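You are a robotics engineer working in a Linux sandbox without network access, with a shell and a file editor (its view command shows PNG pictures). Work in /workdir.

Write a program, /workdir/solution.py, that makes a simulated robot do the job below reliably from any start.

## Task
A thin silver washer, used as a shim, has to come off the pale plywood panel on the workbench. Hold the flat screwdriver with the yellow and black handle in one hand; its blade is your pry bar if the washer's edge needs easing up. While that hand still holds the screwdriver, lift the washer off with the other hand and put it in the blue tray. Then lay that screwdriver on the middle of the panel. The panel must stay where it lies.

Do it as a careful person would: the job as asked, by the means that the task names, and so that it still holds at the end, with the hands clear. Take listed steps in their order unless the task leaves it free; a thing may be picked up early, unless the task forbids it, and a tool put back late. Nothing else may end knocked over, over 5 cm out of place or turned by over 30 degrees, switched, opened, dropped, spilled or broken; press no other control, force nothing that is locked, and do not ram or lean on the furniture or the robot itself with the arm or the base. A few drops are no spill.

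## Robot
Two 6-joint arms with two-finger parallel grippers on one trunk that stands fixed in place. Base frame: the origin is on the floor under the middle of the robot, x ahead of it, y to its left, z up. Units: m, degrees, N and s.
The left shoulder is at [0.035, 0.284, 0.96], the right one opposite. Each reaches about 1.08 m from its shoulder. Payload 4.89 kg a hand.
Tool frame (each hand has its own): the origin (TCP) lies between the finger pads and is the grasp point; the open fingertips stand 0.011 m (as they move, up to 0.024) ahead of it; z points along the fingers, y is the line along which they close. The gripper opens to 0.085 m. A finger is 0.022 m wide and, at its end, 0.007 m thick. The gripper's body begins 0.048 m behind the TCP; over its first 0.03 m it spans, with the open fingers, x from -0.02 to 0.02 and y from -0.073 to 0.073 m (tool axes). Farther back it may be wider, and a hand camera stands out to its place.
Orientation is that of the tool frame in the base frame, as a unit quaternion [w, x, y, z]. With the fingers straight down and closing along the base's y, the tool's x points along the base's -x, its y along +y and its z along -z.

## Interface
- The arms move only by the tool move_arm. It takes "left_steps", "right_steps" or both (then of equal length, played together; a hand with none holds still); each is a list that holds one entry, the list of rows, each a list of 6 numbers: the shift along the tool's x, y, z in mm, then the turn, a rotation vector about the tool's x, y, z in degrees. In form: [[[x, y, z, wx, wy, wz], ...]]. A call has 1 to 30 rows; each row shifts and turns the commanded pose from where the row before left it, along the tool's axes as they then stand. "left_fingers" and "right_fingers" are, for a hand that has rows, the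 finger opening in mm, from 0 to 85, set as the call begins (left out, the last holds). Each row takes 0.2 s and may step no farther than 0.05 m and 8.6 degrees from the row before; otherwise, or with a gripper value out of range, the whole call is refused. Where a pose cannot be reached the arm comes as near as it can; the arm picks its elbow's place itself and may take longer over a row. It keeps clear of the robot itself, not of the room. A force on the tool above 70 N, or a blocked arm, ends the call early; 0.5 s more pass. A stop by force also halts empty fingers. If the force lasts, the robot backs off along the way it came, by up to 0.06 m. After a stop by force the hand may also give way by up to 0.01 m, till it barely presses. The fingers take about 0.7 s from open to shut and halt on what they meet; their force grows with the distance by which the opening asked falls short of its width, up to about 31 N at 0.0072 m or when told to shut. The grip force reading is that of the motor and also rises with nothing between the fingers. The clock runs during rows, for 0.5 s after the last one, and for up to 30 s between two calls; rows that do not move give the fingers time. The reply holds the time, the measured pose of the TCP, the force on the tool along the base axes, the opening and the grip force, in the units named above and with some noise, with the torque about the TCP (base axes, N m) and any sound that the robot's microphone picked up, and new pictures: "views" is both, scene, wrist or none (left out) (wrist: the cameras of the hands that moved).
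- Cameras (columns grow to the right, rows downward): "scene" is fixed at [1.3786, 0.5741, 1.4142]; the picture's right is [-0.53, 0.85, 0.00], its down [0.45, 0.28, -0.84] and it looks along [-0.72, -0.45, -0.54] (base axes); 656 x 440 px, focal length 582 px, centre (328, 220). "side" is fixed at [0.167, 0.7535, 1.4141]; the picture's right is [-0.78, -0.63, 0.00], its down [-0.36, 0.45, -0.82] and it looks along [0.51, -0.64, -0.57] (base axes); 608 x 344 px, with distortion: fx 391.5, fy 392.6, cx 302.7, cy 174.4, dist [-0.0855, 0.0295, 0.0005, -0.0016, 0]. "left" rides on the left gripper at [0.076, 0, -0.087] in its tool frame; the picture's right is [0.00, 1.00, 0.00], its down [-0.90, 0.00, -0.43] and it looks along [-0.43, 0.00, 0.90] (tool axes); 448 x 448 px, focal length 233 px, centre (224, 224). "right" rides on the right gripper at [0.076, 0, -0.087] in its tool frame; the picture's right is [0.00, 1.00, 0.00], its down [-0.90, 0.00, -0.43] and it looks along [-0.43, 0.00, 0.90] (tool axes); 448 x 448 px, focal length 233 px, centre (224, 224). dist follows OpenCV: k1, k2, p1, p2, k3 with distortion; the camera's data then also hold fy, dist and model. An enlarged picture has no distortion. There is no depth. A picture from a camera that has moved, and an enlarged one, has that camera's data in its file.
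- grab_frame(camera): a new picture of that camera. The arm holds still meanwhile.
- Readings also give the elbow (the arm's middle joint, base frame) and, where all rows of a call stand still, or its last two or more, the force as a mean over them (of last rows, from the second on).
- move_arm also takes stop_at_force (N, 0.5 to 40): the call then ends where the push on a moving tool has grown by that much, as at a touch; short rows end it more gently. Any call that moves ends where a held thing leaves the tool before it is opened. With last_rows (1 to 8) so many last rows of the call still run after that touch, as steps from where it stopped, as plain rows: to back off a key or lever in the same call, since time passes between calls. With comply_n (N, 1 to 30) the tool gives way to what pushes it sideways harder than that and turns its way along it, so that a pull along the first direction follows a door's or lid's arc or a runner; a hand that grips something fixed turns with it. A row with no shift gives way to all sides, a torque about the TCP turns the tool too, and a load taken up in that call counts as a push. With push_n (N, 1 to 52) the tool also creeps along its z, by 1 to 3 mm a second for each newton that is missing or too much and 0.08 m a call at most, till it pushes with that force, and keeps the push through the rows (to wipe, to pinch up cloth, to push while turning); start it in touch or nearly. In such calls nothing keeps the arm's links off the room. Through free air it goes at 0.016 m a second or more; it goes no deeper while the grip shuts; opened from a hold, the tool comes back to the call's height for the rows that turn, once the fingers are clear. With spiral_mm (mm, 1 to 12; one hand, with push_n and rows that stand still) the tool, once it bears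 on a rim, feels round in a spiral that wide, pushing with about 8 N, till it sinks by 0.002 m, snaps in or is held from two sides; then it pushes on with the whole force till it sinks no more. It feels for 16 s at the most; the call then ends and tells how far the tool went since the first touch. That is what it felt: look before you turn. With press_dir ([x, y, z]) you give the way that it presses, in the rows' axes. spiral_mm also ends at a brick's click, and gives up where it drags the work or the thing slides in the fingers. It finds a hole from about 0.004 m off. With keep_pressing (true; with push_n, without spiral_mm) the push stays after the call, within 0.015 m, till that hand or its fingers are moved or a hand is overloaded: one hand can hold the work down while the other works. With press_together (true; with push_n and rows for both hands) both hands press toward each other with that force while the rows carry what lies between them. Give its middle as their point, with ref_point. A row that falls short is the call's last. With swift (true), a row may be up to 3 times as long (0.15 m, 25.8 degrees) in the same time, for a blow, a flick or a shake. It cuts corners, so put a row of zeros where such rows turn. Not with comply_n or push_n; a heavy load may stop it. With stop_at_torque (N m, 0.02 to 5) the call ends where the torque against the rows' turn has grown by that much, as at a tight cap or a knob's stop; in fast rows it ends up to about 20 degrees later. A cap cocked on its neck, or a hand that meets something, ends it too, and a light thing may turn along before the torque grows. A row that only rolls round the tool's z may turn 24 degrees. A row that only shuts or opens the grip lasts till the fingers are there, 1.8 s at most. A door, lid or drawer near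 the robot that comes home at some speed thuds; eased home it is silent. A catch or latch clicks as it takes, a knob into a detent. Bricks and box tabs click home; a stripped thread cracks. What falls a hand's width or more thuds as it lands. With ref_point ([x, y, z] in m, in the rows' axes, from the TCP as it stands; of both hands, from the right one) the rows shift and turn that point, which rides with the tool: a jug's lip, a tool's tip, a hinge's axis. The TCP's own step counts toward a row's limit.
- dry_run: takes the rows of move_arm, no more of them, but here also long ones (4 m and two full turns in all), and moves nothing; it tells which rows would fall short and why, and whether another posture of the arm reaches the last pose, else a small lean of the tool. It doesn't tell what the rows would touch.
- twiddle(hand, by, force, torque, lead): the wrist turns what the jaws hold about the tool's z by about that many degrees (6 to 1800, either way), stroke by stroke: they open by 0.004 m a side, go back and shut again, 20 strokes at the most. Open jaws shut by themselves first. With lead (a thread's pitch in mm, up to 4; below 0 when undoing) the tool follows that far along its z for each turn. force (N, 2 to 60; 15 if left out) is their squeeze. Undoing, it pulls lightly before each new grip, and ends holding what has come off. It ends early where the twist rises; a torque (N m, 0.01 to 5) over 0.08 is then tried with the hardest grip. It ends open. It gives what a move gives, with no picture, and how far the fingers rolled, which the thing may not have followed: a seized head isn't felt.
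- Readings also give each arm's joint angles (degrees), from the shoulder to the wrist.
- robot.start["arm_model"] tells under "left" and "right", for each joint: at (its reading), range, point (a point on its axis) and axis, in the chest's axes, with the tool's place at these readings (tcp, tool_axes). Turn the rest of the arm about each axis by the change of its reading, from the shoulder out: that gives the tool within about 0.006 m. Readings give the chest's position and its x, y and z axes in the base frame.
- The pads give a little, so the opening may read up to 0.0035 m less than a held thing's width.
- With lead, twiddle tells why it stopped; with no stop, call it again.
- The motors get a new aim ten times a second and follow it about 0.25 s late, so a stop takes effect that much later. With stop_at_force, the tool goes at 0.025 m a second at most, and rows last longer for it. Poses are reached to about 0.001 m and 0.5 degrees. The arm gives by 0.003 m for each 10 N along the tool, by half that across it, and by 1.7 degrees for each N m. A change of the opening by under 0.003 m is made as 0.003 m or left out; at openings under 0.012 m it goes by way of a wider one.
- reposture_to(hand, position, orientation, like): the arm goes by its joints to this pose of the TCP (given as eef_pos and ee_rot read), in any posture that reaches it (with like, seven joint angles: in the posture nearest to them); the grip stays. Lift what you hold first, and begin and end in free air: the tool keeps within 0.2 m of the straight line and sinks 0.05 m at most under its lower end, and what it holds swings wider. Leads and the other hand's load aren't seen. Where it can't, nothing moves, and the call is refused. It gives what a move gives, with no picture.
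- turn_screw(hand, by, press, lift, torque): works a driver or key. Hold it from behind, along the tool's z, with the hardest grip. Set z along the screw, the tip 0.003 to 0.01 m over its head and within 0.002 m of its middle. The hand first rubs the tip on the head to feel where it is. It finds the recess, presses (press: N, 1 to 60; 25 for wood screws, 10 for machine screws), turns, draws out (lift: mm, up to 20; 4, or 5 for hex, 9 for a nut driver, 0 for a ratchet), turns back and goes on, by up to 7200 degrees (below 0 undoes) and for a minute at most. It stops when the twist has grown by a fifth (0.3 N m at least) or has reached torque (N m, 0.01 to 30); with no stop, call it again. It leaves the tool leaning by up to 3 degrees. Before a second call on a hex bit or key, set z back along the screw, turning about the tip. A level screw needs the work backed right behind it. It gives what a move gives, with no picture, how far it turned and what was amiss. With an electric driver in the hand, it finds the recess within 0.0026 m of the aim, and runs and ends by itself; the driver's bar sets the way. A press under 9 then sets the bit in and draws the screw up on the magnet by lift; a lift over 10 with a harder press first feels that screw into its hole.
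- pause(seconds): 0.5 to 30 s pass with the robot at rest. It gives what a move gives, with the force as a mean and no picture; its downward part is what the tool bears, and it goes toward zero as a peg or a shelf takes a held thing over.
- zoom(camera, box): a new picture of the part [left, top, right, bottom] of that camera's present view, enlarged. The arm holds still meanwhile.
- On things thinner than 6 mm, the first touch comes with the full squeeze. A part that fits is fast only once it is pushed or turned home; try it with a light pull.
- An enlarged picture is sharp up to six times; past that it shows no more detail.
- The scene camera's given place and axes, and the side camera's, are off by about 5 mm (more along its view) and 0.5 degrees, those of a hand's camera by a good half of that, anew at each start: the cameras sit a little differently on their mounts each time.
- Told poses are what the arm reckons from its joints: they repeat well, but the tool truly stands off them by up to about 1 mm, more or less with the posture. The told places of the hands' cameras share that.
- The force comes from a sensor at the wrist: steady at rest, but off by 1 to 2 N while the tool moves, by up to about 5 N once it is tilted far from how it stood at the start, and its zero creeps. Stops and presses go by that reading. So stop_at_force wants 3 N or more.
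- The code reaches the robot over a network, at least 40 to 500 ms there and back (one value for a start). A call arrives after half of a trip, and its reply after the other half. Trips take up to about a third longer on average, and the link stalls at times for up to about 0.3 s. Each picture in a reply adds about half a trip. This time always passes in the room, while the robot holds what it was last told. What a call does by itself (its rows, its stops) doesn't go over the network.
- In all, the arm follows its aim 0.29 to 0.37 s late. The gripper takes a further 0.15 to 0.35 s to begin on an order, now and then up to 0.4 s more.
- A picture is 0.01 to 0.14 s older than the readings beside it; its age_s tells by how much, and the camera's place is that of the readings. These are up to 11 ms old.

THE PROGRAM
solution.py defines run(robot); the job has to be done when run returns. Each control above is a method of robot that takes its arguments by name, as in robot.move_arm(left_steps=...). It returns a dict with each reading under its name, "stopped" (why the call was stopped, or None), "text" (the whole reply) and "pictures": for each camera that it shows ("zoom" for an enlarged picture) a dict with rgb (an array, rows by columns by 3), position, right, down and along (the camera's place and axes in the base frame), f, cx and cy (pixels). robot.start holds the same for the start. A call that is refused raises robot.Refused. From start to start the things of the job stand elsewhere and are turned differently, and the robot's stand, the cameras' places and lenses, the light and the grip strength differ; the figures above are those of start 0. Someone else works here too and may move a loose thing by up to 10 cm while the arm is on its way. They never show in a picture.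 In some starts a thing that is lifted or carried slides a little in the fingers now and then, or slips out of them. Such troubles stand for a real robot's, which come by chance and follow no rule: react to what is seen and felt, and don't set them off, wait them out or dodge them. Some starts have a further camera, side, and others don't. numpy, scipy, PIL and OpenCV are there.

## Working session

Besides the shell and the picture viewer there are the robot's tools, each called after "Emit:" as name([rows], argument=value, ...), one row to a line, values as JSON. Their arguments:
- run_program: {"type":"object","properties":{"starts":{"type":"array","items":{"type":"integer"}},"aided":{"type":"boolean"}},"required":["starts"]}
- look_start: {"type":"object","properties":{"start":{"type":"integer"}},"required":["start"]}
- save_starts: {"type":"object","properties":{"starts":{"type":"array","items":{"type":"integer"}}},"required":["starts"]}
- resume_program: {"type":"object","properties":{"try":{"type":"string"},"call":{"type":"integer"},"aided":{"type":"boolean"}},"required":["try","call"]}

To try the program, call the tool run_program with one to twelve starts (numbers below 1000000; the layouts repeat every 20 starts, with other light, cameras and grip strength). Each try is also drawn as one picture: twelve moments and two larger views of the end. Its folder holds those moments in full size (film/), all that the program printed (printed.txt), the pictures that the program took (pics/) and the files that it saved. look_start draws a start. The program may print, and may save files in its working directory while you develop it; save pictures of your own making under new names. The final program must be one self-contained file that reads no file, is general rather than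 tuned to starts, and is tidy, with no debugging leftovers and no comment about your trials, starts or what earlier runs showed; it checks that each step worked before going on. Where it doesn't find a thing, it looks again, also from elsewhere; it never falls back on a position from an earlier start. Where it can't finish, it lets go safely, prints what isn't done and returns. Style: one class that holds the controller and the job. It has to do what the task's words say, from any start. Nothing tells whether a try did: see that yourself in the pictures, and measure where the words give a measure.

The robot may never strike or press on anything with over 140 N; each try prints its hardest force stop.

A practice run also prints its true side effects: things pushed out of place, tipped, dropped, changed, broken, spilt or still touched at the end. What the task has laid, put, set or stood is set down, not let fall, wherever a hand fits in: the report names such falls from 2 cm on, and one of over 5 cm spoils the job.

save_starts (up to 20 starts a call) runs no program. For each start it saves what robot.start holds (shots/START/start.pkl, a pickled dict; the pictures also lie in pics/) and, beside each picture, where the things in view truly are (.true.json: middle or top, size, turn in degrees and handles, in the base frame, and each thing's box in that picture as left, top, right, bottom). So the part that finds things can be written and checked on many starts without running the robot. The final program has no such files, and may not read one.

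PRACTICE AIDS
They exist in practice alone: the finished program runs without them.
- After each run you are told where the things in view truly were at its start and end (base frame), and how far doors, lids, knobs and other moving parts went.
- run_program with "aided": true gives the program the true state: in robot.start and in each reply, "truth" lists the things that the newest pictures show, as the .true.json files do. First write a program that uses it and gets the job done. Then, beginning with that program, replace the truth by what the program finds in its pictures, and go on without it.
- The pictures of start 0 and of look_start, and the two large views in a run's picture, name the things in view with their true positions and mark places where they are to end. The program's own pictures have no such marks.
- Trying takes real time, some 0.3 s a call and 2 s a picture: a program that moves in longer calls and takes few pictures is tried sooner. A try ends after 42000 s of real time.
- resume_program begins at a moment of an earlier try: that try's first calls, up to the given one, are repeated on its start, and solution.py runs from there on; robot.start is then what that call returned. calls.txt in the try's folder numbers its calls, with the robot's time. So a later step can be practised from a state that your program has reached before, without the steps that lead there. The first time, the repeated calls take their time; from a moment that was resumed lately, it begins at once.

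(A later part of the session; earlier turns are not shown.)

View /workdir/runs/003_start1/film.png

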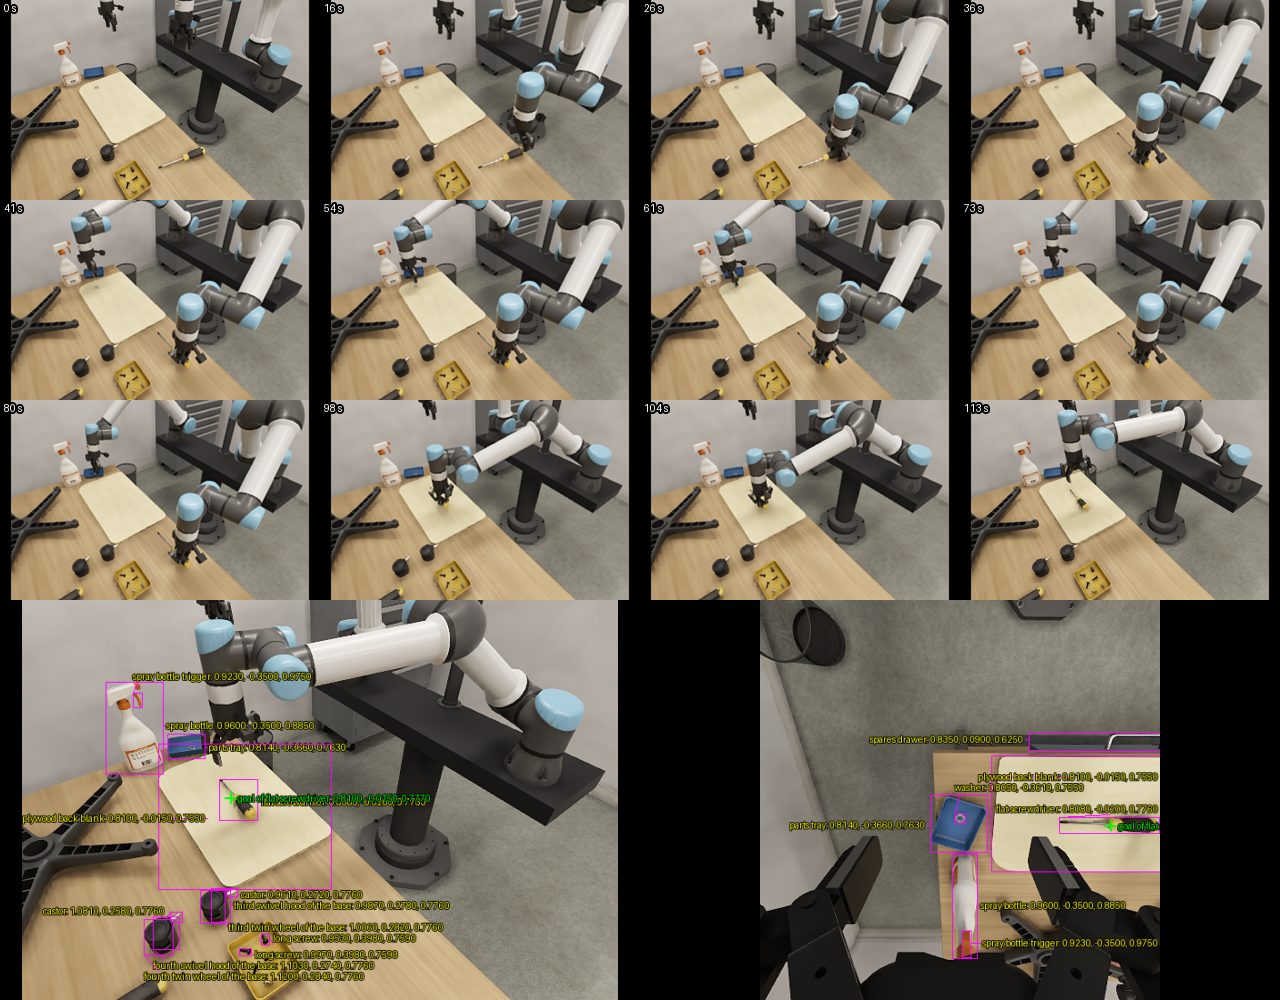

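```bash
cd /workdir; cut -c1-170 runs/003_start1/printed.txt | sed -n 19,62p; ls runs/003_start4/pics/*.png | xargs -n1 basename | tr '\n' ' '; cat runs/003_start4/calls.txt | sed -n 10,40p | tr '\n' ';'
```

```text
      fit screwdriver camz=1.173 lev=0.7485 half=0.03 [0.758  0.4831] yaw=345.0 score=0.84 err [-2.   1.1] dyaw -1.0 truth [0.76, 0.482, 0.765] tilt 0
Done: find the things
  16.1 left  n=11 f=0.085 [0.6997, 0.4994, 0.8587] yaw=-15 F=[0.3, -0.3, -0.2] wL=0.0851 wR=0.0851   
      fit screwdriver camz=0.943 lev=0.7485 half=0.13 [0.7567 0.4844] yaw=345.0 score=0.81 err [-3.3  2.4] dyaw -1.0 truth [0.76, 0.482, 0.765] tilt 0
  18.9 left  n= 4 f=0.05 [0.6989, 0.4999, 0.8149] yaw=-15 F=[-0.2, 0.8, 0.4] wL=0.0504 wR=0.0851   
      fit screwdriver camz=0.899 lev=0.7485 half=0.03 [0.7553 0.4831] yaw=344.0 score=0.80 err [-4.7  1.1] dyaw -2.0 truth [0.76, 0.482, 0.765] tilt 0
  20.4 left  n= 1 f=None [0.6973, 0.4999, 0.811] yaw=-16 F=[-0.4, -0.7, -0.2] wL=0.0504 wR=0.0851   
  25.7 left  n=30 f=None [0.6979, 0.5001, 0.7709] yaw=-16 F=[0.8, 0.3, 0.7] wL=0.0504 wR=0.0851 TOUCH stopped in row 23 (left hand): the force on the tool changed by as m
  26.8 left  n= 1 f=None [0.698, 0.5001, 0.7761] yaw=-16 F=[-0.6, 0.1, -0.1] wL=0.0504 wR=0.0851   
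  29.2 left  n= 5 f=0 [0.6979, 0.5001, 0.7761] yaw=-16 F=[-0.4, -0.1, 0.3] wL=0.0331 wR=0.0851   
  30.9 left  n= 4 f=None [0.6973, 0.4998, 0.8136] yaw=-16 F=[-0.2, -0.2, -0.9] wL=0.0331 wR=0.0851   
  32.9 left  n= 6 f=None [0.778, 0.4998, 0.8126] yaw=-16 F=[-0.1, -0.4, -0.4] wL=0.0331 wR=0.0851   
  36.0 left  n=11 f=None [0.778, 0.5, 0.813] yaw=-90 F=[-0.2, 0.3, -0.6] wL=0.0331 wR=0.0851   
Done: pick up the screwdriver
   look right
      fit tray camz=1.170 lev=0.7502 half=0.33 [ 0.8093 -0.3627] yaw=161.0 score=0.97 err [-4.7  3.3] dyaw 0.0 truth [0.814, -0.366, 0.763] tilt 0
      fit washer camz=1.170 lev=0.7612 half=0.16 [ 0.861  -0.2007] yaw=0.0 score=19.36 err [-2.   0.3] dyaw -42.0 truth [0.863, -0.201, 0.762] tilt 0
  41.0 right n=13 f=0.085 [0.8611, -0.2005, 0.8712] yaw=-0 F=[0.4, 0.0, 0.3] wL=0.0331 wR=0.0851   
      fit washer camz=0.953 lev=0.7612 half=0.13 [ 0.862  -0.2007] yaw=0.0 score=24.57 err [-1.   0.3] dyaw -42.0 truth [0.863, -0.201, 0.762] tilt 0
  43.6 right n= 5 f=0.038 [0.8616, -0.2008, 0.8021] yaw=-0 F=[0.1, 0.0, 0.7] wL=0.0331 wR=0.038   
      fit washer camz=0.884 lev=0.7612 half=0.03 [ 0.861  -0.2007] yaw=0.0 score=17.90 err [-2.   0.3] dyaw -42.0 truth [0.863, -0.201, 0.762] tilt 0
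  44.9 right n= 1 f=None [0.8614, -0.2006, 0.7979] yaw=-0 F=[0.1, 0.1, 0.8] wL=0.0331 wR=0.038   
  47.7 right n=20 f=None [0.862, -0.2006, 0.7837] yaw=-0 F=[0.4, -0.6, 0.5] wL=0.0331 wR=0.038 TOUCH stopped in row 10 (right hand): the force on the tool changed by as m
  50.3 right n= 5 f=0 [0.861, -0.2006, 0.7872] yaw=-0 F=[-0.6, 0.1, 2.3] wL=0.0331 wR=0.0  stopped in row 5 (right hand): the held thing left the tool; the commanded pose
  52.5 right n= 5 f=0.014 [0.8611, -0.2005, 0.7875] yaw=-0 F=[-0.2, 0.0, 1.3] wL=0.0331 wR=0.014   
  54.0 right n= 3 f=None [0.8611, -0.2003, 0.8269] yaw=-0 F=[0.0, 0.2, -0.8] wL=0.0331 wR=0.014   
  56.3 right n= 4 f=0.085 [0.8607, -0.2004, 0.8804] yaw=-0 F=[0.7, 0.2, 0.0] wL=0.0331 wR=0.0851   
      fit tray camz=0.951 lev=0.7501 half=0.03 [ 0.812  -0.3613] yaw=160.0 score=0.47 err [-2.   4.7] dyaw -1.0 truth [0.814, -0.366, 0.763] tilt 0
      fit washer camz=0.951 lev=0.7611 half=0.08 [ 0.8611 -0.2123] yaw=0.0 score=22.86 err [-1.9  0.7] dyaw -46.0 truth [0.863, -0.213, 0.762] tilt 0
  58.5 right n= 4 f=0.085 [0.8606, -0.212, 0.8711] yaw=0 F=[0.2, -0.2, 0.2] wL=0.0331 wR=0.0851   
      fit washer camz=0.953 lev=0.7611 half=0.13 [ 0.8611 -0.2123] yaw=0.0 score=22.01 err [-1.9  0.7] dyaw -46.0 truth [0.863, -0.213, 0.762] tilt 0
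  61.2 right n= 5 f=0.038 [0.8616, -0.2126, 0.8018] yaw=-0 F=[0.3, -0.2, 0.4] wL=0.0331 wR=0.0376   
      fit washer camz=0.884 lev=0.7611 half=0.03 [ 0.8611 -0.2123] yaw=0.0 score=16.79 err [-1.9  0.7] dyaw -46.0 truth [0.863, -0.213, 0.762] tilt 0
  62.4 right n= 1 f=None [0.8605, -0.2118, 0.7978] yaw=-0 F=[0.1, -0.2, 0.5] wL=0.0331 wR=0.0376   
  65.2 right n=20 f=None [0.861, -0.2117, 0.7837] yaw=0 F=[0.0, 0.3, 0.4] wL=0.0331 wR=0.0376 TOUCH stopped in row 10 (right hand): the force on the tool changed by as mu
  67.4 right n= 5 f=0 [0.8613, -0.2121, 0.7848] yaw=0 F=[0.2, 0.7, 2.7] wL=0.0331 wR=0.0232   
  69.4 right n= 6 f=None [0.8611, -0.2123, 0.8101] yaw=-0 F=[0.5, -0.1, -0.6] wL=0.0331 wR=0.0232   
  72.9 right n=13 f=None [0.8, -0.3608, 0.812] yaw=0 F=[0.7, 0.5, 0.3] wL=0.0331 wR=0.0232   
      fit tray camz=0.883 lev=0.7501 half=0.15 [ 0.8107 -0.3653] yaw=161.0 score=0.63 err [-3.3  0.7] dyaw 0.0 truth [0.814, -0.366, 0.763] tilt 0
  77.8 right n=24 f=None [0.7998, -0.3608, 0.7789] yaw=0 F=[1.0, 0.2, 0.3] wL=0.0331 wR=0.0232 TOUCH stopped in row 20 (right hand): the force on the tool changed by as m
  80.1 right n= 5 f=0.0372 [0.7998, -0.3607, 0.7789] yaw=0 F=[0.7, 0.2, 0.0] wL=0.0331 wR=0.0373   
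  81.5 right n= 3 f=None [0.7993, -0.3605, 0.8192] yaw=0 F=[0.6, 0.0, 0.1] wL=0.0331 wR=0.0373   
  83.4 right n= 5 f=0.085 [0.7993, -0.3608, 0.88] yaw=0 F=[1.0, 0.1, -0.9] wL=0.0331 wR=0.0848   
      fit tray camz=0.950 lev=0.7501 half=0.03 [ 0.8107 -0.3653] yaw=161.0 score=0.96 err [-3.3  0.7] dyaw 0.0 truth [0.814, -0.366, 0.763] tilt 0
000_left.png 000_right.png 000_scene.png 000_side.png 001_left.png 003_right.png 004_left.png 006_left.png 016_right.png 017_right.png 019_right.png 028_right.png 029_right.png 031_right.png 040_right.png 041_right.png 043_right.png 051_right.png 052_right.png 053_right.png 062_right.png 067_right.png 069_right.png 080_left.png 10 29.3 s move_arm;11 30.5 s move_arm;12 30.7 s grab_frame;13 35.4 s move_arm;14 38.0 s move_arm;15 39.1 s move_arm;16 41.9 s move_arm;17 44.4 s move_arm;18 45.5 s move_arm;19 47.7 s move_arm;20 49.0 s move_arm;21 51.2 s move_arm;22 53.2 s move_arm;23 55.8 s move_arm;24 56.9 s move_arm;25 59.6 s move_arm;26 62.0 s move_arm;27 63.1 s move_arm;28 65.2 s move_arm;29 66.6 s move_arm;30 68.8 s move_arm;31 70.8 s move_arm;32 73.3 s move_arm;33 74.6 s move_arm;34 77.1 s move_arm;35 79.2 s move_arm;36 81.4 s move_arm;37 82.7 s move_arm;38 85.0 s move_arm;39 86.9 s move_arm;40 90.0 s move_arm;
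```

```bash
cd /workdir && cat core.py
```

```text
"""Move a washer from a plywood panel into a blue tray, then lay a screwdriver on the panel.

The left hand holds the screwdriver while the right hand pinches the washer by its rim.
Things are found in top-down views made from the pictures; heights are settled by touch.
Lengths are in metres and angles in degrees. A hand at yaw 0 closes along the base's y.
"""
from collections import namedtuple

import cv2
import numpy as np
from scipy.spatial.transform import Rotation

Spot = namedtuple("Spot", "xy yaw score")

DRIVER_HAND, WASHER_HAND = HANDS = ("left", "right")
ATTEMPTS = 6

# The gripper.
FINGERS_DOWN = Rotation.from_quat([0, 1, 0, 0])
WIDE_OPEN = 0.085
OPENINGS = (0.0, 0.024, 0.036, 0.045, 0.060, WIDE_OPEN)
TIP_AHEAD = (0.0236, 0.0238, 0.0228, 0.0217, 0.0186, 0.0106)
FINGER_HALF_WIDTH, FINGER_THICKNESS, PAD_LENGTH = 0.011, 0.007, 0.037

# The things.
PANEL_HALF, PANEL_THICKNESS = (0.265, 0.155), 0.011
TRAY_HALF, TRAY_HEIGHT, TRAY_FLOOR = (0.065, 0.050), 0.026, 0.002
WASHER_RADIUS, WASHER_THICKNESS = 0.012, 0.0025
HANDLE_LENGTH, HANDLE_WIDTH, HANDLE_BEHIND_MIDDLE = 0.107, 0.033, 0.060

# How they look from above, as patches along their length: (cue, weight, from, to, half width).
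# With a sixth number only a rim of that width counts.
HANDLE_SHAPE = (
    ("yellow", 0.2, -0.105, -0.092, 0.012),
    ("dark", 0.3, -0.087, -0.026, 0.013),
    ("yellow", 0.2, -0.021, -0.002, 0.011),
    ("foreign", -0.3, -0.122, 0.014, 0.031, 0.009),
)
SHAPES = {
    "handle": HANDLE_SHAPE,
    "screwdriver": HANDLE_SHAPE + (
        ("thin", 0.3, 0.008, 0.100, 0.0025),
        ("thin", -0.2, 0.008, 0.115, 0.016, 0.007),
        ("yellow", -0.4, 0.012, 0.100, 0.012),
    ),
    "tray": (
        ("blue", 0.5, -0.063, 0.063, 0.048, 0.015),
        ("blue", -0.5, -0.080, 0.080, 0.065, 0.013),
    ),
    "panel": (
        ("pale", 0.5, -0.263, 0.263, 0.153, 0.014),
        ("pale", -0.5, -0.281, 0.281, 0.171, 0.014),
    ),
}
OUTLINE_HEIGHT = {"screwdriver": 0.024, "tray": TRAY_HEIGHT, "panel": PANEL_THICKNESS,
                  "washer": WASHER_THICKNESS / 2}
GOOD_SCORE = {"screwdriver": 0.6, "tray": 0.4, "panel": 0.55, "washer": 5.0}

# The space in front of the robot that is searched.
WORK_AREA_MIDDLE, WORK_AREA_HALF = (0.72, 0.10), (0.33, 0.80)


class WasherJob:
    """The controller and the job."""

    def __init__(self, robot):
        self.robot = robot
        self.state = robot.start
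        self.fixed_cameras = [camera for camera in robot.start["pictures"] if camera not in HANDS]
        self.mount_error = {hand: np.zeros(3) for hand in HANDS}
        self.mount_quality = {hand: 0.0 for hand in HANDS}
        self.gripping = {hand: False for hand in HANDS}
        self.bench = None
        self.bench_felt = False
        self.places = {}
        self.blade_yaw_in_hand = 0.0

    # ------------------------------------------------------------------ geometry

    @staticmethod
    def heading(yaw):
        return np.array([np.cos(np.radians(yaw)), np.sin(np.radians(yaw))])

    @staticmethod
    def about_z(yaw):
        return Rotation.from_euler("z", yaw, degrees=True)

    @staticmethod
    def tip_ahead(opening):
        """How far the fingertips stand ahead of the TCP at an opening."""
        return float(np.interp(opening, OPENINGS, TIP_AHEAD))

    def depth_inside(self, name, half, xy):
        """How far a point lies inside the outline of the panel or the tray; negative outside."""
        spot = self.places[name]
        offset = np.asarray(xy) - spot.xy
        return min(half[0] - abs(offset @ self.heading(spot.yaw)),
                   half[1] - abs(offset @ self.heading(spot.yaw + 90)))

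    def level(self, xy):
        """Height of the surface under a point: the panel, the tray's floor or wall, or the bench."""
        if "panel" in self.places and self.depth_inside("panel", PANEL_HALF, xy) > 0:
            return self.bench + PANEL_THICKNESS
        depth = self.depth_inside("tray", TRAY_HALF, xy) if "tray" in self.places else -1.0
        if depth > 0:
            return self.bench + (TRAY_FLOOR if depth > 0.005 else TRAY_HEIGHT)
        return self.bench

    # ------------------------------------------------------------------ arms

    def arm_base(self, hand):
        """Where the arm's first axis stands, seen from above."""
        start = self.robot.start
        point = np.array(start["arm_model"][hand]["point"][0])
        return (start["chest position"] + point @ np.array(start["chest axes"]))[:2]

    def position(self, hand):
        return np.array(self.state[f"{hand}_eef_pos"])

    def rotation(self, hand):
        w, x, y, z = self.state[f"{hand}_ee_rot"]
        return Rotation.from_quat([x, y, z, w])

    def yaw(self, hand):
        x, y, _ = self.rotation(hand).apply([0, 1, 0])
        return np.degrees(np.arctan2(-x, y))

    def opening(self, hand):
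        return self.state[f"{hand}_grip_width"]

    def holds(self, hand):
        """Whether the shut fingers stand at the width of that hand's thing."""
        low, high = (0.021, 0.040) if hand == DRIVER_HAND else (0.016, 0.027)
        return self.gripping[hand] and low < self.opening(hand) < high

    def play(self, hand, rows, fingers=None, **options):
        options[f"{hand}_steps"] = [[[float(value) for value in row] for row in rows]]
        if fingers is not None:
            options[f"{hand}_fingers"] = 1000 * fingers
            self.gripping[hand] = fingers == 0
        self.state = self.robot.move_arm(**options)

    def rows_to(self, hand, point, yaw, lean, step):
        """Rows of a straight move; the hand turns by way of yaw 0, well inside the wrist's range."""
        start, turn, start_yaw = self.position(hand), self.rotation(hand), self.yaw(hand)
        start_lean = self.about_z(-start_yaw) * turn
        end_lean = Rotation.from_euler("y", -lean, degrees=True) * FINGERS_DOWN
        leaning = (start_lean.inv() * end_lean).as_rotvec()
        angle = np.hypot(yaw - start_yaw, np.degrees(np.linalg.norm(leaning)))
        count = int(np.ceil(max(np.linalg.norm(point - start) / step, angle / 7, 1)))
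        rows = []
        for share in np.arange(1, count + 1) / count:
            goal = (self.about_z(start_yaw + share * (yaw - start_yaw)) * start_lean
                    * Rotation.from_rotvec(share * leaning))
            rows.append([*turn.inv().apply((point - start) / count * 1000),
                         *(turn.inv() * goal).as_rotvec(degrees=True)])
            turn = goal
        return rows

    def move(self, hand, xy, z, yaw=None, lean=0.0, fingers=None, step=0.03, look=False):
        """Move the TCP in a straight line; the move ends early where a held thing is lost."""
        point = np.array([*xy, z])
        yaw = self.yaw(hand) if yaw is None else yaw
        loaded = self.holds(hand) and fingers is None
        for _ in range(8):
            rows = self.rows_to(hand, point, yaw, lean, step)
            last = len(rows) <= 28
            if last and (look or fingers is not None):
                rows += [np.zeros(6)] * 2
            self.play(hand, rows[:30], fingers, views="wrist" if look and last else "none")
            if loaded and not self.holds(hand):
                return None
            if last and np.linalg.norm(self.position(hand) - point) < 0.004:
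                return self.view(hand, self.state["pictures"][hand]) if look else None
            if self.state["stopped"] and not loaded:
                break
        raise RuntimeError(f"the {hand} hand did not get to {point.round(3)}: {self.state['stopped']}")

    def rise(self, hand, z, **options):
        """Go straight up to at least this height."""
        here = self.position(hand)
        return self.move(hand, here[:2], max(z, here[2]), **options)

    def set_fingers(self, hand, opening):
        self.play(hand, [np.zeros(6)] * 5, opening)

    def feel_down(self, hand, lowest, force=4.0):
        """Sink slowly until something is touched, at most to a height; the TCP's height there."""
        while self.position(hand)[2] > lowest + 0.0015:
            drop = min(self.position(hand)[2] - lowest, 0.06)
            count = int(np.ceil(drop / 0.002))
            shift = self.rotation(hand).inv().apply([0, 0, -1000 * drop / count])
            before = self.position(hand)[2]
            self.play(hand, [[*shift, 0, 0, 0]] * min(count, 30), stop_at_force=force)
            if self.state["stopped"] or self.position(hand)[2] > before - drop / 2:
                break
        return self.position(hand)[2]

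    # ------------------------------------------------------------------ cameras

    @staticmethod
    def project(view, points):
        """Picture columns and rows of base-frame points; points out of sight land outside."""
        offset = points - view["position"]
        depth = np.maximum(offset @ view["along"], 1e-3)
        a = np.clip(offset @ view["right"] / depth, -1.5, 1.5)
        b = np.clip(offset @ view["down"] / depth, -1.5, 1.5)
        if view.get("dist") is not None:
            k1, k2, p1, p2, k3 = view["dist"]
            r = a * a + b * b
            gain = 1 + r * (k1 + r * (k2 + r * k3))
            a, b = (a * gain + 2 * p1 * a * b + p2 * (r + 2 * a * a),
                    b * gain + 2 * p2 * a * b + p1 * (r + 2 * b * b))
        return (view["cx"] - 0.5 + view["f"] * a,
                view["cy"] - 0.5 + view.get("fy", view["f"]) * b)

    def calibrate(self, hand, picture):
        """Find how far a hand camera sits off its told place, from the outline of the fingertips."""
        inner, tip = self.opening(hand) / 2, self.tip_ahead(self.opening(hand))
        x, outer = FINGER_HALF_WIDTH, inner + FINGER_THICKNESS
        outline = np.array([(x, outer, tip - 0.008), (x, outer, tip), (x, inner, tip),
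                            (-x, inner, tip), (-x, inner, tip - 0.015)])
        shares = np.linspace(0.15, 0.85, 6)[:, None]
        tcp, turn = self.position(hand), self.rotation(hand)
        points, normals = [], []
        for side in (1, -1):
            corners = tcp + turn.apply(outline * (1, side, 1))
            for start, end in zip(corners, corners[1:]):
                du, dv = np.diff(self.project(picture, np.array([start, end])))[:, 0]
                points.append(start + shares * (end - start))
                normals += [side * np.array([-dv, du]) / np.hypot(du, dv)] * len(shares)
        points, normals = np.vstack(points), 1.5 * np.array(normals)
        across, deep = np.arange(-20, 21) * 0.0005, np.arange(-8, 9) * 0.00125
        errors = np.stack(np.meshgrid(across, across, deep), -1).reshape(-1, 3)
        errors = errors @ np.array([picture["right"], picture["down"], picture["along"]])
        u, v = self.project(picture, points - errors[:, None])
        red = np.log(picture["rgb"][..., 0].astype(np.float32) + 20)
        outside, inside = (cv2.remap(red, np.float32(u + sign * normals[:, 0]),
                                     np.float32(v + sign * normals[:, 1]), cv2.INTER_LINEAR)
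                           for sign in (1, -1))
        scores = np.tanh((outside - inside) / 0.6).mean(1)
        if scores.max() > max(0.5, self.mount_quality[hand]):
            self.mount_quality[hand] = scores.max()
            self.mount_error[hand] = turn.inv().apply(errors[scores.argmax()])

    def view(self, camera, picture):
        """A picture with its camera's place corrected and the hand's own parts masked out."""
        view = dict(picture, free=np.full(picture["rgb"].shape[:2], 255, np.uint8))
        if camera not in HANDS:
            return view
        if self.opening(camera) > WIDE_OPEN - 0.003:
            self.calibrate(camera, picture)
        tcp, turn = self.position(camera), self.rotation(camera)
        view["position"] = picture["position"] + turn.apply(self.mount_error[camera])
        inner, tip = self.opening(camera) / 2, self.tip_ahead(self.opening(camera))
        root = tip - PAD_LENGTH
        parts = (
            (0.012, ((inner - 0.001, tip + 0.001), (inner + 0.009, tip + 0.001),
                     (inner + 0.016, tip - 0.02), (inner + 0.018, root), (inner - 0.001, root))),
            (0.020, ((inner, root), (inner + 0.025, root), (0.070, -0.060), (0.070, -0.075),
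                     (0.005, -0.075))),
            (0.020, ((0.0, -0.055), (0.040, -0.055), (0.040, -0.075), (0.0, -0.075))),
        )
        for half_width, profile in parts:
            for side in (1, -1):
                corners = [(x, side * y, z) for x in (-half_width, half_width) for y, z in profile]
                pixels = np.column_stack(self.project(view, tcp + turn.apply(corners)))
                cv2.fillConvexPoly(view["free"], cv2.convexHull(np.int32(pixels.round())), 0)
        return view

    def look(self, camera):
        self.state = {**self.state, **self.robot.grab_frame(camera=camera)}
        return self.view(camera, self.state["pictures"][camera])

    def top_down(self, view, height, middle, half, cell):
        """The picture laid on a level plane: its colours, where it shows, and each cell's x and y."""
        xs, ys = (middle[i] + cell * np.arange(-round(half[i] / cell), round(half[i] / cell) + 1)
                  for i in (0, 1))
        grid = np.dstack([*np.meshgrid(xs, ys, indexing="ij"), np.full((len(xs), len(ys)), height)])
        u, v = (np.float32(pixels) for pixels in self.project(view, grid))
        rgb = cv2.remap(np.float32(view["rgb"]), u, v, cv2.INTER_LINEAR, borderMode=cv2.BORDER_REPLICATE)
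        return rgb, cv2.remap(view["free"], u, v, cv2.INTER_NEAREST) > 0, grid[..., :2]

    # ------------------------------------------------------------------ finding things

    @staticmethod
    def local_mean(values, seen, sigma):
        weight = np.float32(seen)
        return (cv2.GaussianBlur(values * weight, (0, 0), sigma)
                / (cv2.GaussianBlur(weight, (0, 0), sigma) + 1e-4))

    def bench_height(self, views):
        """The bench's height, from the level plane on which the views agree best."""
        def agreement(height):
            details = []
            for view in views:
                rgb, seen, _ = self.top_down(view, height, WORK_AREA_MIDDLE, WORK_AREA_HALF, 0.006)
                shade = np.log(rgb[..., 1] + 20)
                detail = self.local_mean(shade, seen, 1) - self.local_mean(shade, seen, 4)
                details.append(np.tanh(detail / 0.08) * seen)
            return sum((a * b).sum() for i, a in enumerate(details) for b in details[:i])

        rough = max(np.arange(0.55, 0.96, 0.015), key=agreement)
        return max(rough + np.arange(-0.012, 0.013, 0.002), key=agreement) - PANEL_THICKNESS / 2

    def cues(self, name, rgb, seen, cell):
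        """The colour cues that a thing's shape is matched against, relative to the wood around."""
        red, green, blue = np.log(np.moveaxis(rgb, -1, 0) + 8)
        if name == "tray":
            return {"blue": np.clip((blue - red - 0.3) / 0.15, -1, 1)}
< truncated lines 312-386 >
...E_LENGTH * self.heading(spot.yaw), spot.yaw + 180, spot.score)
                      for spot in rough]
        else:
            cell, step = (0.008, 3) if name == "panel" else (0.004, 6)
            rough = self.match(name, view, height, middle, half, cell, np.arange(0, 180, step))
        fine = [fit for spot in rough if spot.score > GOOD_SCORE[name] / 2
                for fit in self.match(name, view, height, spot.xy, (4 * cell, 4 * cell), cell / 3,
                                      spot.yaw + np.linspace(-1.5 * step, 1.5 * step, 19))]
        return max(fine, key=lambda spot: spot.score, default=Spot(np.array(middle), 0.0, 0.0))

    def find(self, name, view, middle=WORK_AREA_MIDDLE, half=WORK_AREA_HALF):
        """Look for a thing in one view; note and return its place, or return None."""
        lies_on_things = name in ("washer", "screwdriver")
        level = self.level(middle) if lies_on_things else self.bench
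        spot = self.best_fit(name, view, level, middle, half)
        if lies_on_things and spot.score > GOOD_SCORE[name] / 2 and self.level_under(name, spot) != level:
            spot = self.best_fit(name, view, self.level_under(name, spot), spot.xy, (0.025, 0.025))
        if spot.score < GOOD_SCORE[name]:
            return None
        self.places[name] = spot
        return spot

    def handle_of(self, screwdriver):
        return screwdriver.xy - HANDLE_BEHIND_MIDDLE * self.heading(screwdriver.yaw)

    def level_under(self, name, spot):
        return self.level(self.handle_of(spot) if name == "screwdriver" else spot.xy)

    def scan(self, name, view):
        """Look for a thing wherever it may be; the washer is sought off the panel only once handled."""
        if name != "washer":
            return self.find(name, view)
        panel = self.places["panel"]
        half = (PANEL_HALF[0] * np.abs(self.heading(panel.yaw))
                + PANEL_HALF[1] * np.abs(self.heading(panel.yaw + 90)))
        spot = self.find(name, view, panel.xy, half)
        if spot is None and name in self.places:
            spot = self.find(name, view, self.places[name].xy, (0.2, 0.2))
        return spot

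    def lookout(self, hand, xy):
        """A view of a place from high up, with the hand drawn back and leaning toward it."""
        base = self.arm_base(hand)
        offset = xy - (0.10, 0.0) - base
        offset *= min(1.0, 0.78 / np.linalg.norm(offset))
        if self.position(hand)[2] < self.bench + 0.10:
            self.rise(hand, self.bench + 0.12)
        return self.move(hand, base + offset, self.bench + 0.35, yaw=0.0, lean=10.0,
                         fingers=None if self.holds(hand) else WIDE_OPEN, look=True)

    def search(self, name, hand):
        """Look for a thing from one place after another, and last with the fixed cameras."""
        known = self.places.get(name) or (self.places["panel"] if name == "washer" else None)
        middle = known.xy if known else np.array([WORK_AREA_MIDDLE[0], self.arm_base(hand)[1] / 2])
        for shift in ((0, 0), (0.10, 0), (0, 0.2), (0, -0.2)):
            view = self.lookout(hand, middle + shift)
            if view and self.scan(name, view):
                return
        if not any(self.scan(name, self.look(camera)) for camera in self.fixed_cameras):
            raise RuntimeError(f"the {name} was not found")

    # ------------------------------------------------------------------ gripping and setting down

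    def grasp_pose(self, name, hand):
        """Where and at what yaw to grip a thing, and the height of what it lies on."""
        spot = self.places[name]
        level = self.level_under(name, spot)
        if name == "screwdriver":
            yaw = self.yaw(hand) + (spot.yaw - self.yaw(hand) + 90) % 180 - 90
            return self.handle_of(spot), yaw - 180 * np.sign(yaw) * (abs(yaw) > 120), level

        def fingers_fit(yaw):
            return all(self.level(spot.xy + x * self.heading(yaw) + y * self.heading(yaw + 90)) == level
                       for x in (-0.011, 0.011) for y in (-0.029, -0.015, 0.015, 0.029))

        return spot.xy, next(filter(fingers_fit, sorted(range(-90, 90, 5), key=abs)), 0), level

    def close_in(self, name, hand, opening, clearance):
        """Bring the fingers just over a thing, looking at it on the way; False if it is lost to sight."""
        low = clearance + self.tip_ahead(opening)
        for height, fingers, half, tolerance in ((0.11, WIDE_OPEN, 0.13, 0.02), (low, opening, 0.03, 0.008)):
            for _ in range(4):
                xy, yaw, level = self.grasp_pose(name, hand)
                view = self.move(hand, xy, level + height, yaw, fingers=fingers, look=True)
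                if not self.find(name, view, self.places[name].xy, (half, half)):
                    return False
                new_xy, new_yaw, level = self.grasp_pose(name, hand)
                if np.linalg.norm(new_xy - xy) < tolerance and abs(new_yaw - yaw) < 15:
                    break
            else:
                return False
        self.move(hand, new_xy, level + low - 0.004, new_yaw)
        return True

    def touch_down(self, name, hand, opening):
        """Sink the fingertips onto the surface beside a thing; False if they meet something else."""
        level = self.level_under(name, self.places[name])
        tip = self.tip_ahead(opening)
        error = self.feel_down(hand, level + tip - 0.025) - tip - level
        if not -0.022 < error < (0.014 if self.bench_felt else 0.02):
            return False
        if not self.bench_felt or name == "washer":
            self.bench += error
            self.bench_felt = True
        return True

    def set_down(self, hand):
        """Lower a held thing until it rests, let go of it and lift the hand off."""
        self.feel_down(hand, self.bench + 0.012)
        self.release(hand)

    def release(self, hand):
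        self.set_fingers(hand, self.opening(hand) + 0.014)
        self.rise(hand, self.position(hand)[2] + 0.04, step=0.015)

    # ------------------------------------------------------------------ the job

    def survey(self):
        """Find the bench's height and the panel, the tray and the screwdriver."""
        views = [self.view(camera, picture) for camera, picture in self.state["pictures"].items()]
        self.bench = self.bench_height(views)
        for name, hand in (("screwdriver", DRIVER_HAND), ("panel", WASHER_HAND), ("tray", WASHER_HAND)):
            spot = max((self.best_fit(name, view, self.bench, WORK_AREA_MIDDLE, WORK_AREA_HALF)
                        for view in views), key=lambda fit: fit.score)
            if spot.score > GOOD_SCORE[name]:
                self.places[name] = spot
            else:
                self.search(name, hand)
        near_views = [view for camera, view in zip(self.robot.start["pictures"], views) if camera in HANDS]
        near_views.append(self.lookout(DRIVER_HAND, self.places["screwdriver"].xy))
        near_views.append(self.lookout(WASHER_HAND, self.places["panel"].xy - (0.0, 0.05)))
        self.bench = self.bench_height(near_views)
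        self.scan("panel", near_views[-1])
        self.scan("screwdriver", near_views[-2])

    def pick_screwdriver(self):
        hand, opening = DRIVER_HAND, 0.050
        if not (self.close_in("screwdriver", hand, opening, clearance=0.046)
                and self.touch_down("screwdriver", hand, opening)):
            return False
        grip_height = self.position(hand)[2] + 0.005
        self.rise(hand, grip_height)
        self.set_fingers(hand, 0)
        if self.holds(hand):
            self.rise(hand, self.carry_height(), step=0.01)
        self.blade_yaw_in_hand = 180.0 * round((self.places["screwdriver"].yaw - self.yaw(hand)) / 180)
        return self.holds(hand)

    def carry_height(self):
        """Height of the TCP that keeps the carried screwdriver low, yet clear of the panel."""
        return self.bench + PANEL_THICKNESS + 0.052

    def blade_direction(self):
        """Along the panel and away from the holding arm."""
        return self.places["panel"].yaw % 180 - 180

    def carry_screwdriver(self, grip_xy):
        """Carry the screwdriver to a place and turn it there to lie along the panel."""
        hand = DRIVER_HAND
        yaw = (self.blade_direction() - self.blade_yaw_in_hand + 180) % 360 - 180
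        for goal_yaw in (self.yaw(hand), yaw):
            if self.holds(hand):
                self.move(hand, grip_xy, self.carry_height(), goal_yaw, step=0.015)

    def lost_from(self, hand, name):
        """Note that a thing has left the fingers here, and open them."""
        here = self.position(hand)
        if self.gripping[hand]:
            self.places[name] = self.places[name]._replace(xy=here[:2])
            if name == "screwdriver":
                yaw = self.yaw(hand) + self.blade_yaw_in_hand
                self.places[name] = Spot(here[:2] + HANDLE_BEHIND_MIDDLE * self.heading(yaw), yaw, 0.0)
            self.release(hand)

    def hold_screwdriver(self, wait_beside_panel=True):
        """Make sure that the screwdriver is in hand, picking it up wherever it lies."""
        hand = DRIVER_HAND
        for attempt in range(ATTEMPTS):
            if self.holds(hand):
                return
            if attempt or self.gripping[hand]:
                self.lost_from(hand, "screwdriver")
                self.search("screwdriver", hand)
            if self.pick_screwdriver() and wait_beside_panel:
                self.carry_screwdriver(self.places["panel"].xy + (-0.03, PANEL_HALF[0] + 0.25))
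        if not self.holds(hand):
            raise RuntimeError("the screwdriver could not be gripped")

    def pinch_washer(self):
        """Pinch the washer by its rim, fingertips on the surface, and lift it clear of the tray's rim."""
        hand, opening = WASHER_HAND, 0.038
        if not (self.close_in("washer", hand, opening, clearance=0.018)
                and self.touch_down("washer", hand, opening)):
            return False
        self.set_fingers(hand, 0)
        if self.holds(hand) and self.holds(DRIVER_HAND):
            self.rise(hand, self.over_tray(), step=0.005)
        if self.holds(hand) and not self.holds(DRIVER_HAND):
            self.set_down(hand)
        return self.holds(hand)

    def over_tray(self):
        return self.bench + TRAY_HEIGHT + 0.012 + self.tip_ahead(2 * WASHER_RADIUS)

    def put_in_tray(self):
        """Set the washer on the tray's floor; the wrist keeps back from whatever stands behind."""
        hand, lean, back = WASHER_HAND, 8.0, (0.012, 0.0)
        floor = self.bench + TRAY_FLOOR + self.tip_ahead(2 * WASHER_RADIUS)
        for _ in range(ATTEMPTS):
            self.hold_screwdriver()
            if not self.holds(hand):
                return
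            aim = self.places["tray"].xy
            view = self.move(hand, aim - back, self.over_tray(), 0.0, lean, step=0.015, look=True)
            if not self.holds(hand):
                return
            if not (self.find("tray", view, aim, (0.15, 0.15))
                    or any(self.scan("tray", self.look(camera)) for camera in self.fixed_cameras)):
                self.search("tray", hand)
            elif np.linalg.norm(self.places["tray"].xy - aim) < 0.01:
                on_floor = self.feel_down(hand, floor - 0.01) < floor + 0.008
                if not self.holds(hand):
                    return
                if on_floor and self.holds(DRIVER_HAND):
                    self.places["washer"] = self.places["washer"]._replace(xy=self.position(hand)[:2])
                    self.release(hand)
                    return
                self.rise(hand, self.over_tray(), lean=lean, step=0.005)
        raise RuntimeError("the tray's floor could not be reached")

    def washer_in_tray(self):
        """Look for the washer, first from just above where it was left; True if it lies in the tray."""
        hand = WASHER_HAND
        self.lost_from(hand, "washer")
        if "washer" in self.places:
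            xy = self.position(hand)[:2]
            view = self.rise(hand, self.bench + 0.13, lean=8.0, fingers=WIDE_OPEN, look=True)
            self.find("tray", view, self.places["tray"].xy, (0.03, 0.03))
            found = self.find("washer", view, xy, (0.08, 0.08))
        else:
            view = self.look(hand)
            self.scan("tray", view)
            found = self.scan("washer", view)
        if not found:
            self.search("washer", hand)
        return self.depth_inside("tray", TRAY_HALF, self.places["washer"].xy) > 0.008

    def move_washer(self):
        for _ in range(ATTEMPTS):
            if self.washer_in_tray():
                return
            self.hold_screwdriver()
            if self.pinch_washer():
                self.put_in_tray()
        if not self.washer_in_tray():
            raise RuntimeError("the washer could not be brought into the tray")

    def lay_screwdriver(self):
        hand = DRIVER_HAND
        self.scan("panel", self.lookout(WASHER_HAND, self.places["panel"].xy - (0.0, 0.05)))
        middle = self.places["panel"].xy
        self.move(WASHER_HAND, middle - (0.18, 0.35), self.bench + 0.35, yaw=0.0)
        grip_xy = middle - HANDLE_BEHIND_MIDDLE * self.heading(self.blade_direction())
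        for _ in range(ATTEMPTS):
            self.hold_screwdriver(wait_beside_panel=False)
            self.carry_screwdriver(grip_xy)
            if not self.holds(hand):
                continue
            self.set_down(hand)
            view = self.rise(hand, self.bench + 0.14, fingers=WIDE_OPEN, look=True)
            if not self.find("screwdriver", view, middle, (0.12, 0.12)):
                self.search("screwdriver", hand)
            if np.linalg.norm(self.places["screwdriver"].xy - middle) < 0.015:
                return
        raise RuntimeError("the screwdriver could not be brought to the middle of the panel")

    def clear_hands(self):
        """Set down whatever is still held and lift both hands well off the bench."""
        for hand in HANDS:
            try:
                if self.gripping[hand]:
                    self.set_down(hand)
                self.rise(hand, self.bench + 0.20)
            except (RuntimeError, self.robot.Refused) as problem:
                print(f"The {hand} hand could not be cleared: {problem}")

    def run(self):
        steps = [("find the things", self.survey),
                 ("pick up the screwdriver", self.hold_screwdriver),
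                 ("put the washer in the tray", self.move_washer),
                 ("lay the screwdriver on the middle of the panel", self.lay_screwdriver)]
        try:
            while steps:
                steps[0][1]()
                print(f"Done: {steps.pop(0)[0]}")
        except (RuntimeError, self.robot.Refused) as problem:
            print(f"Stopped: {problem}. Not done: {'; '.join(name for name, _ in steps)}")
        self.clear_hands()


def run(robot):
    WasherJob(robot).run()
```

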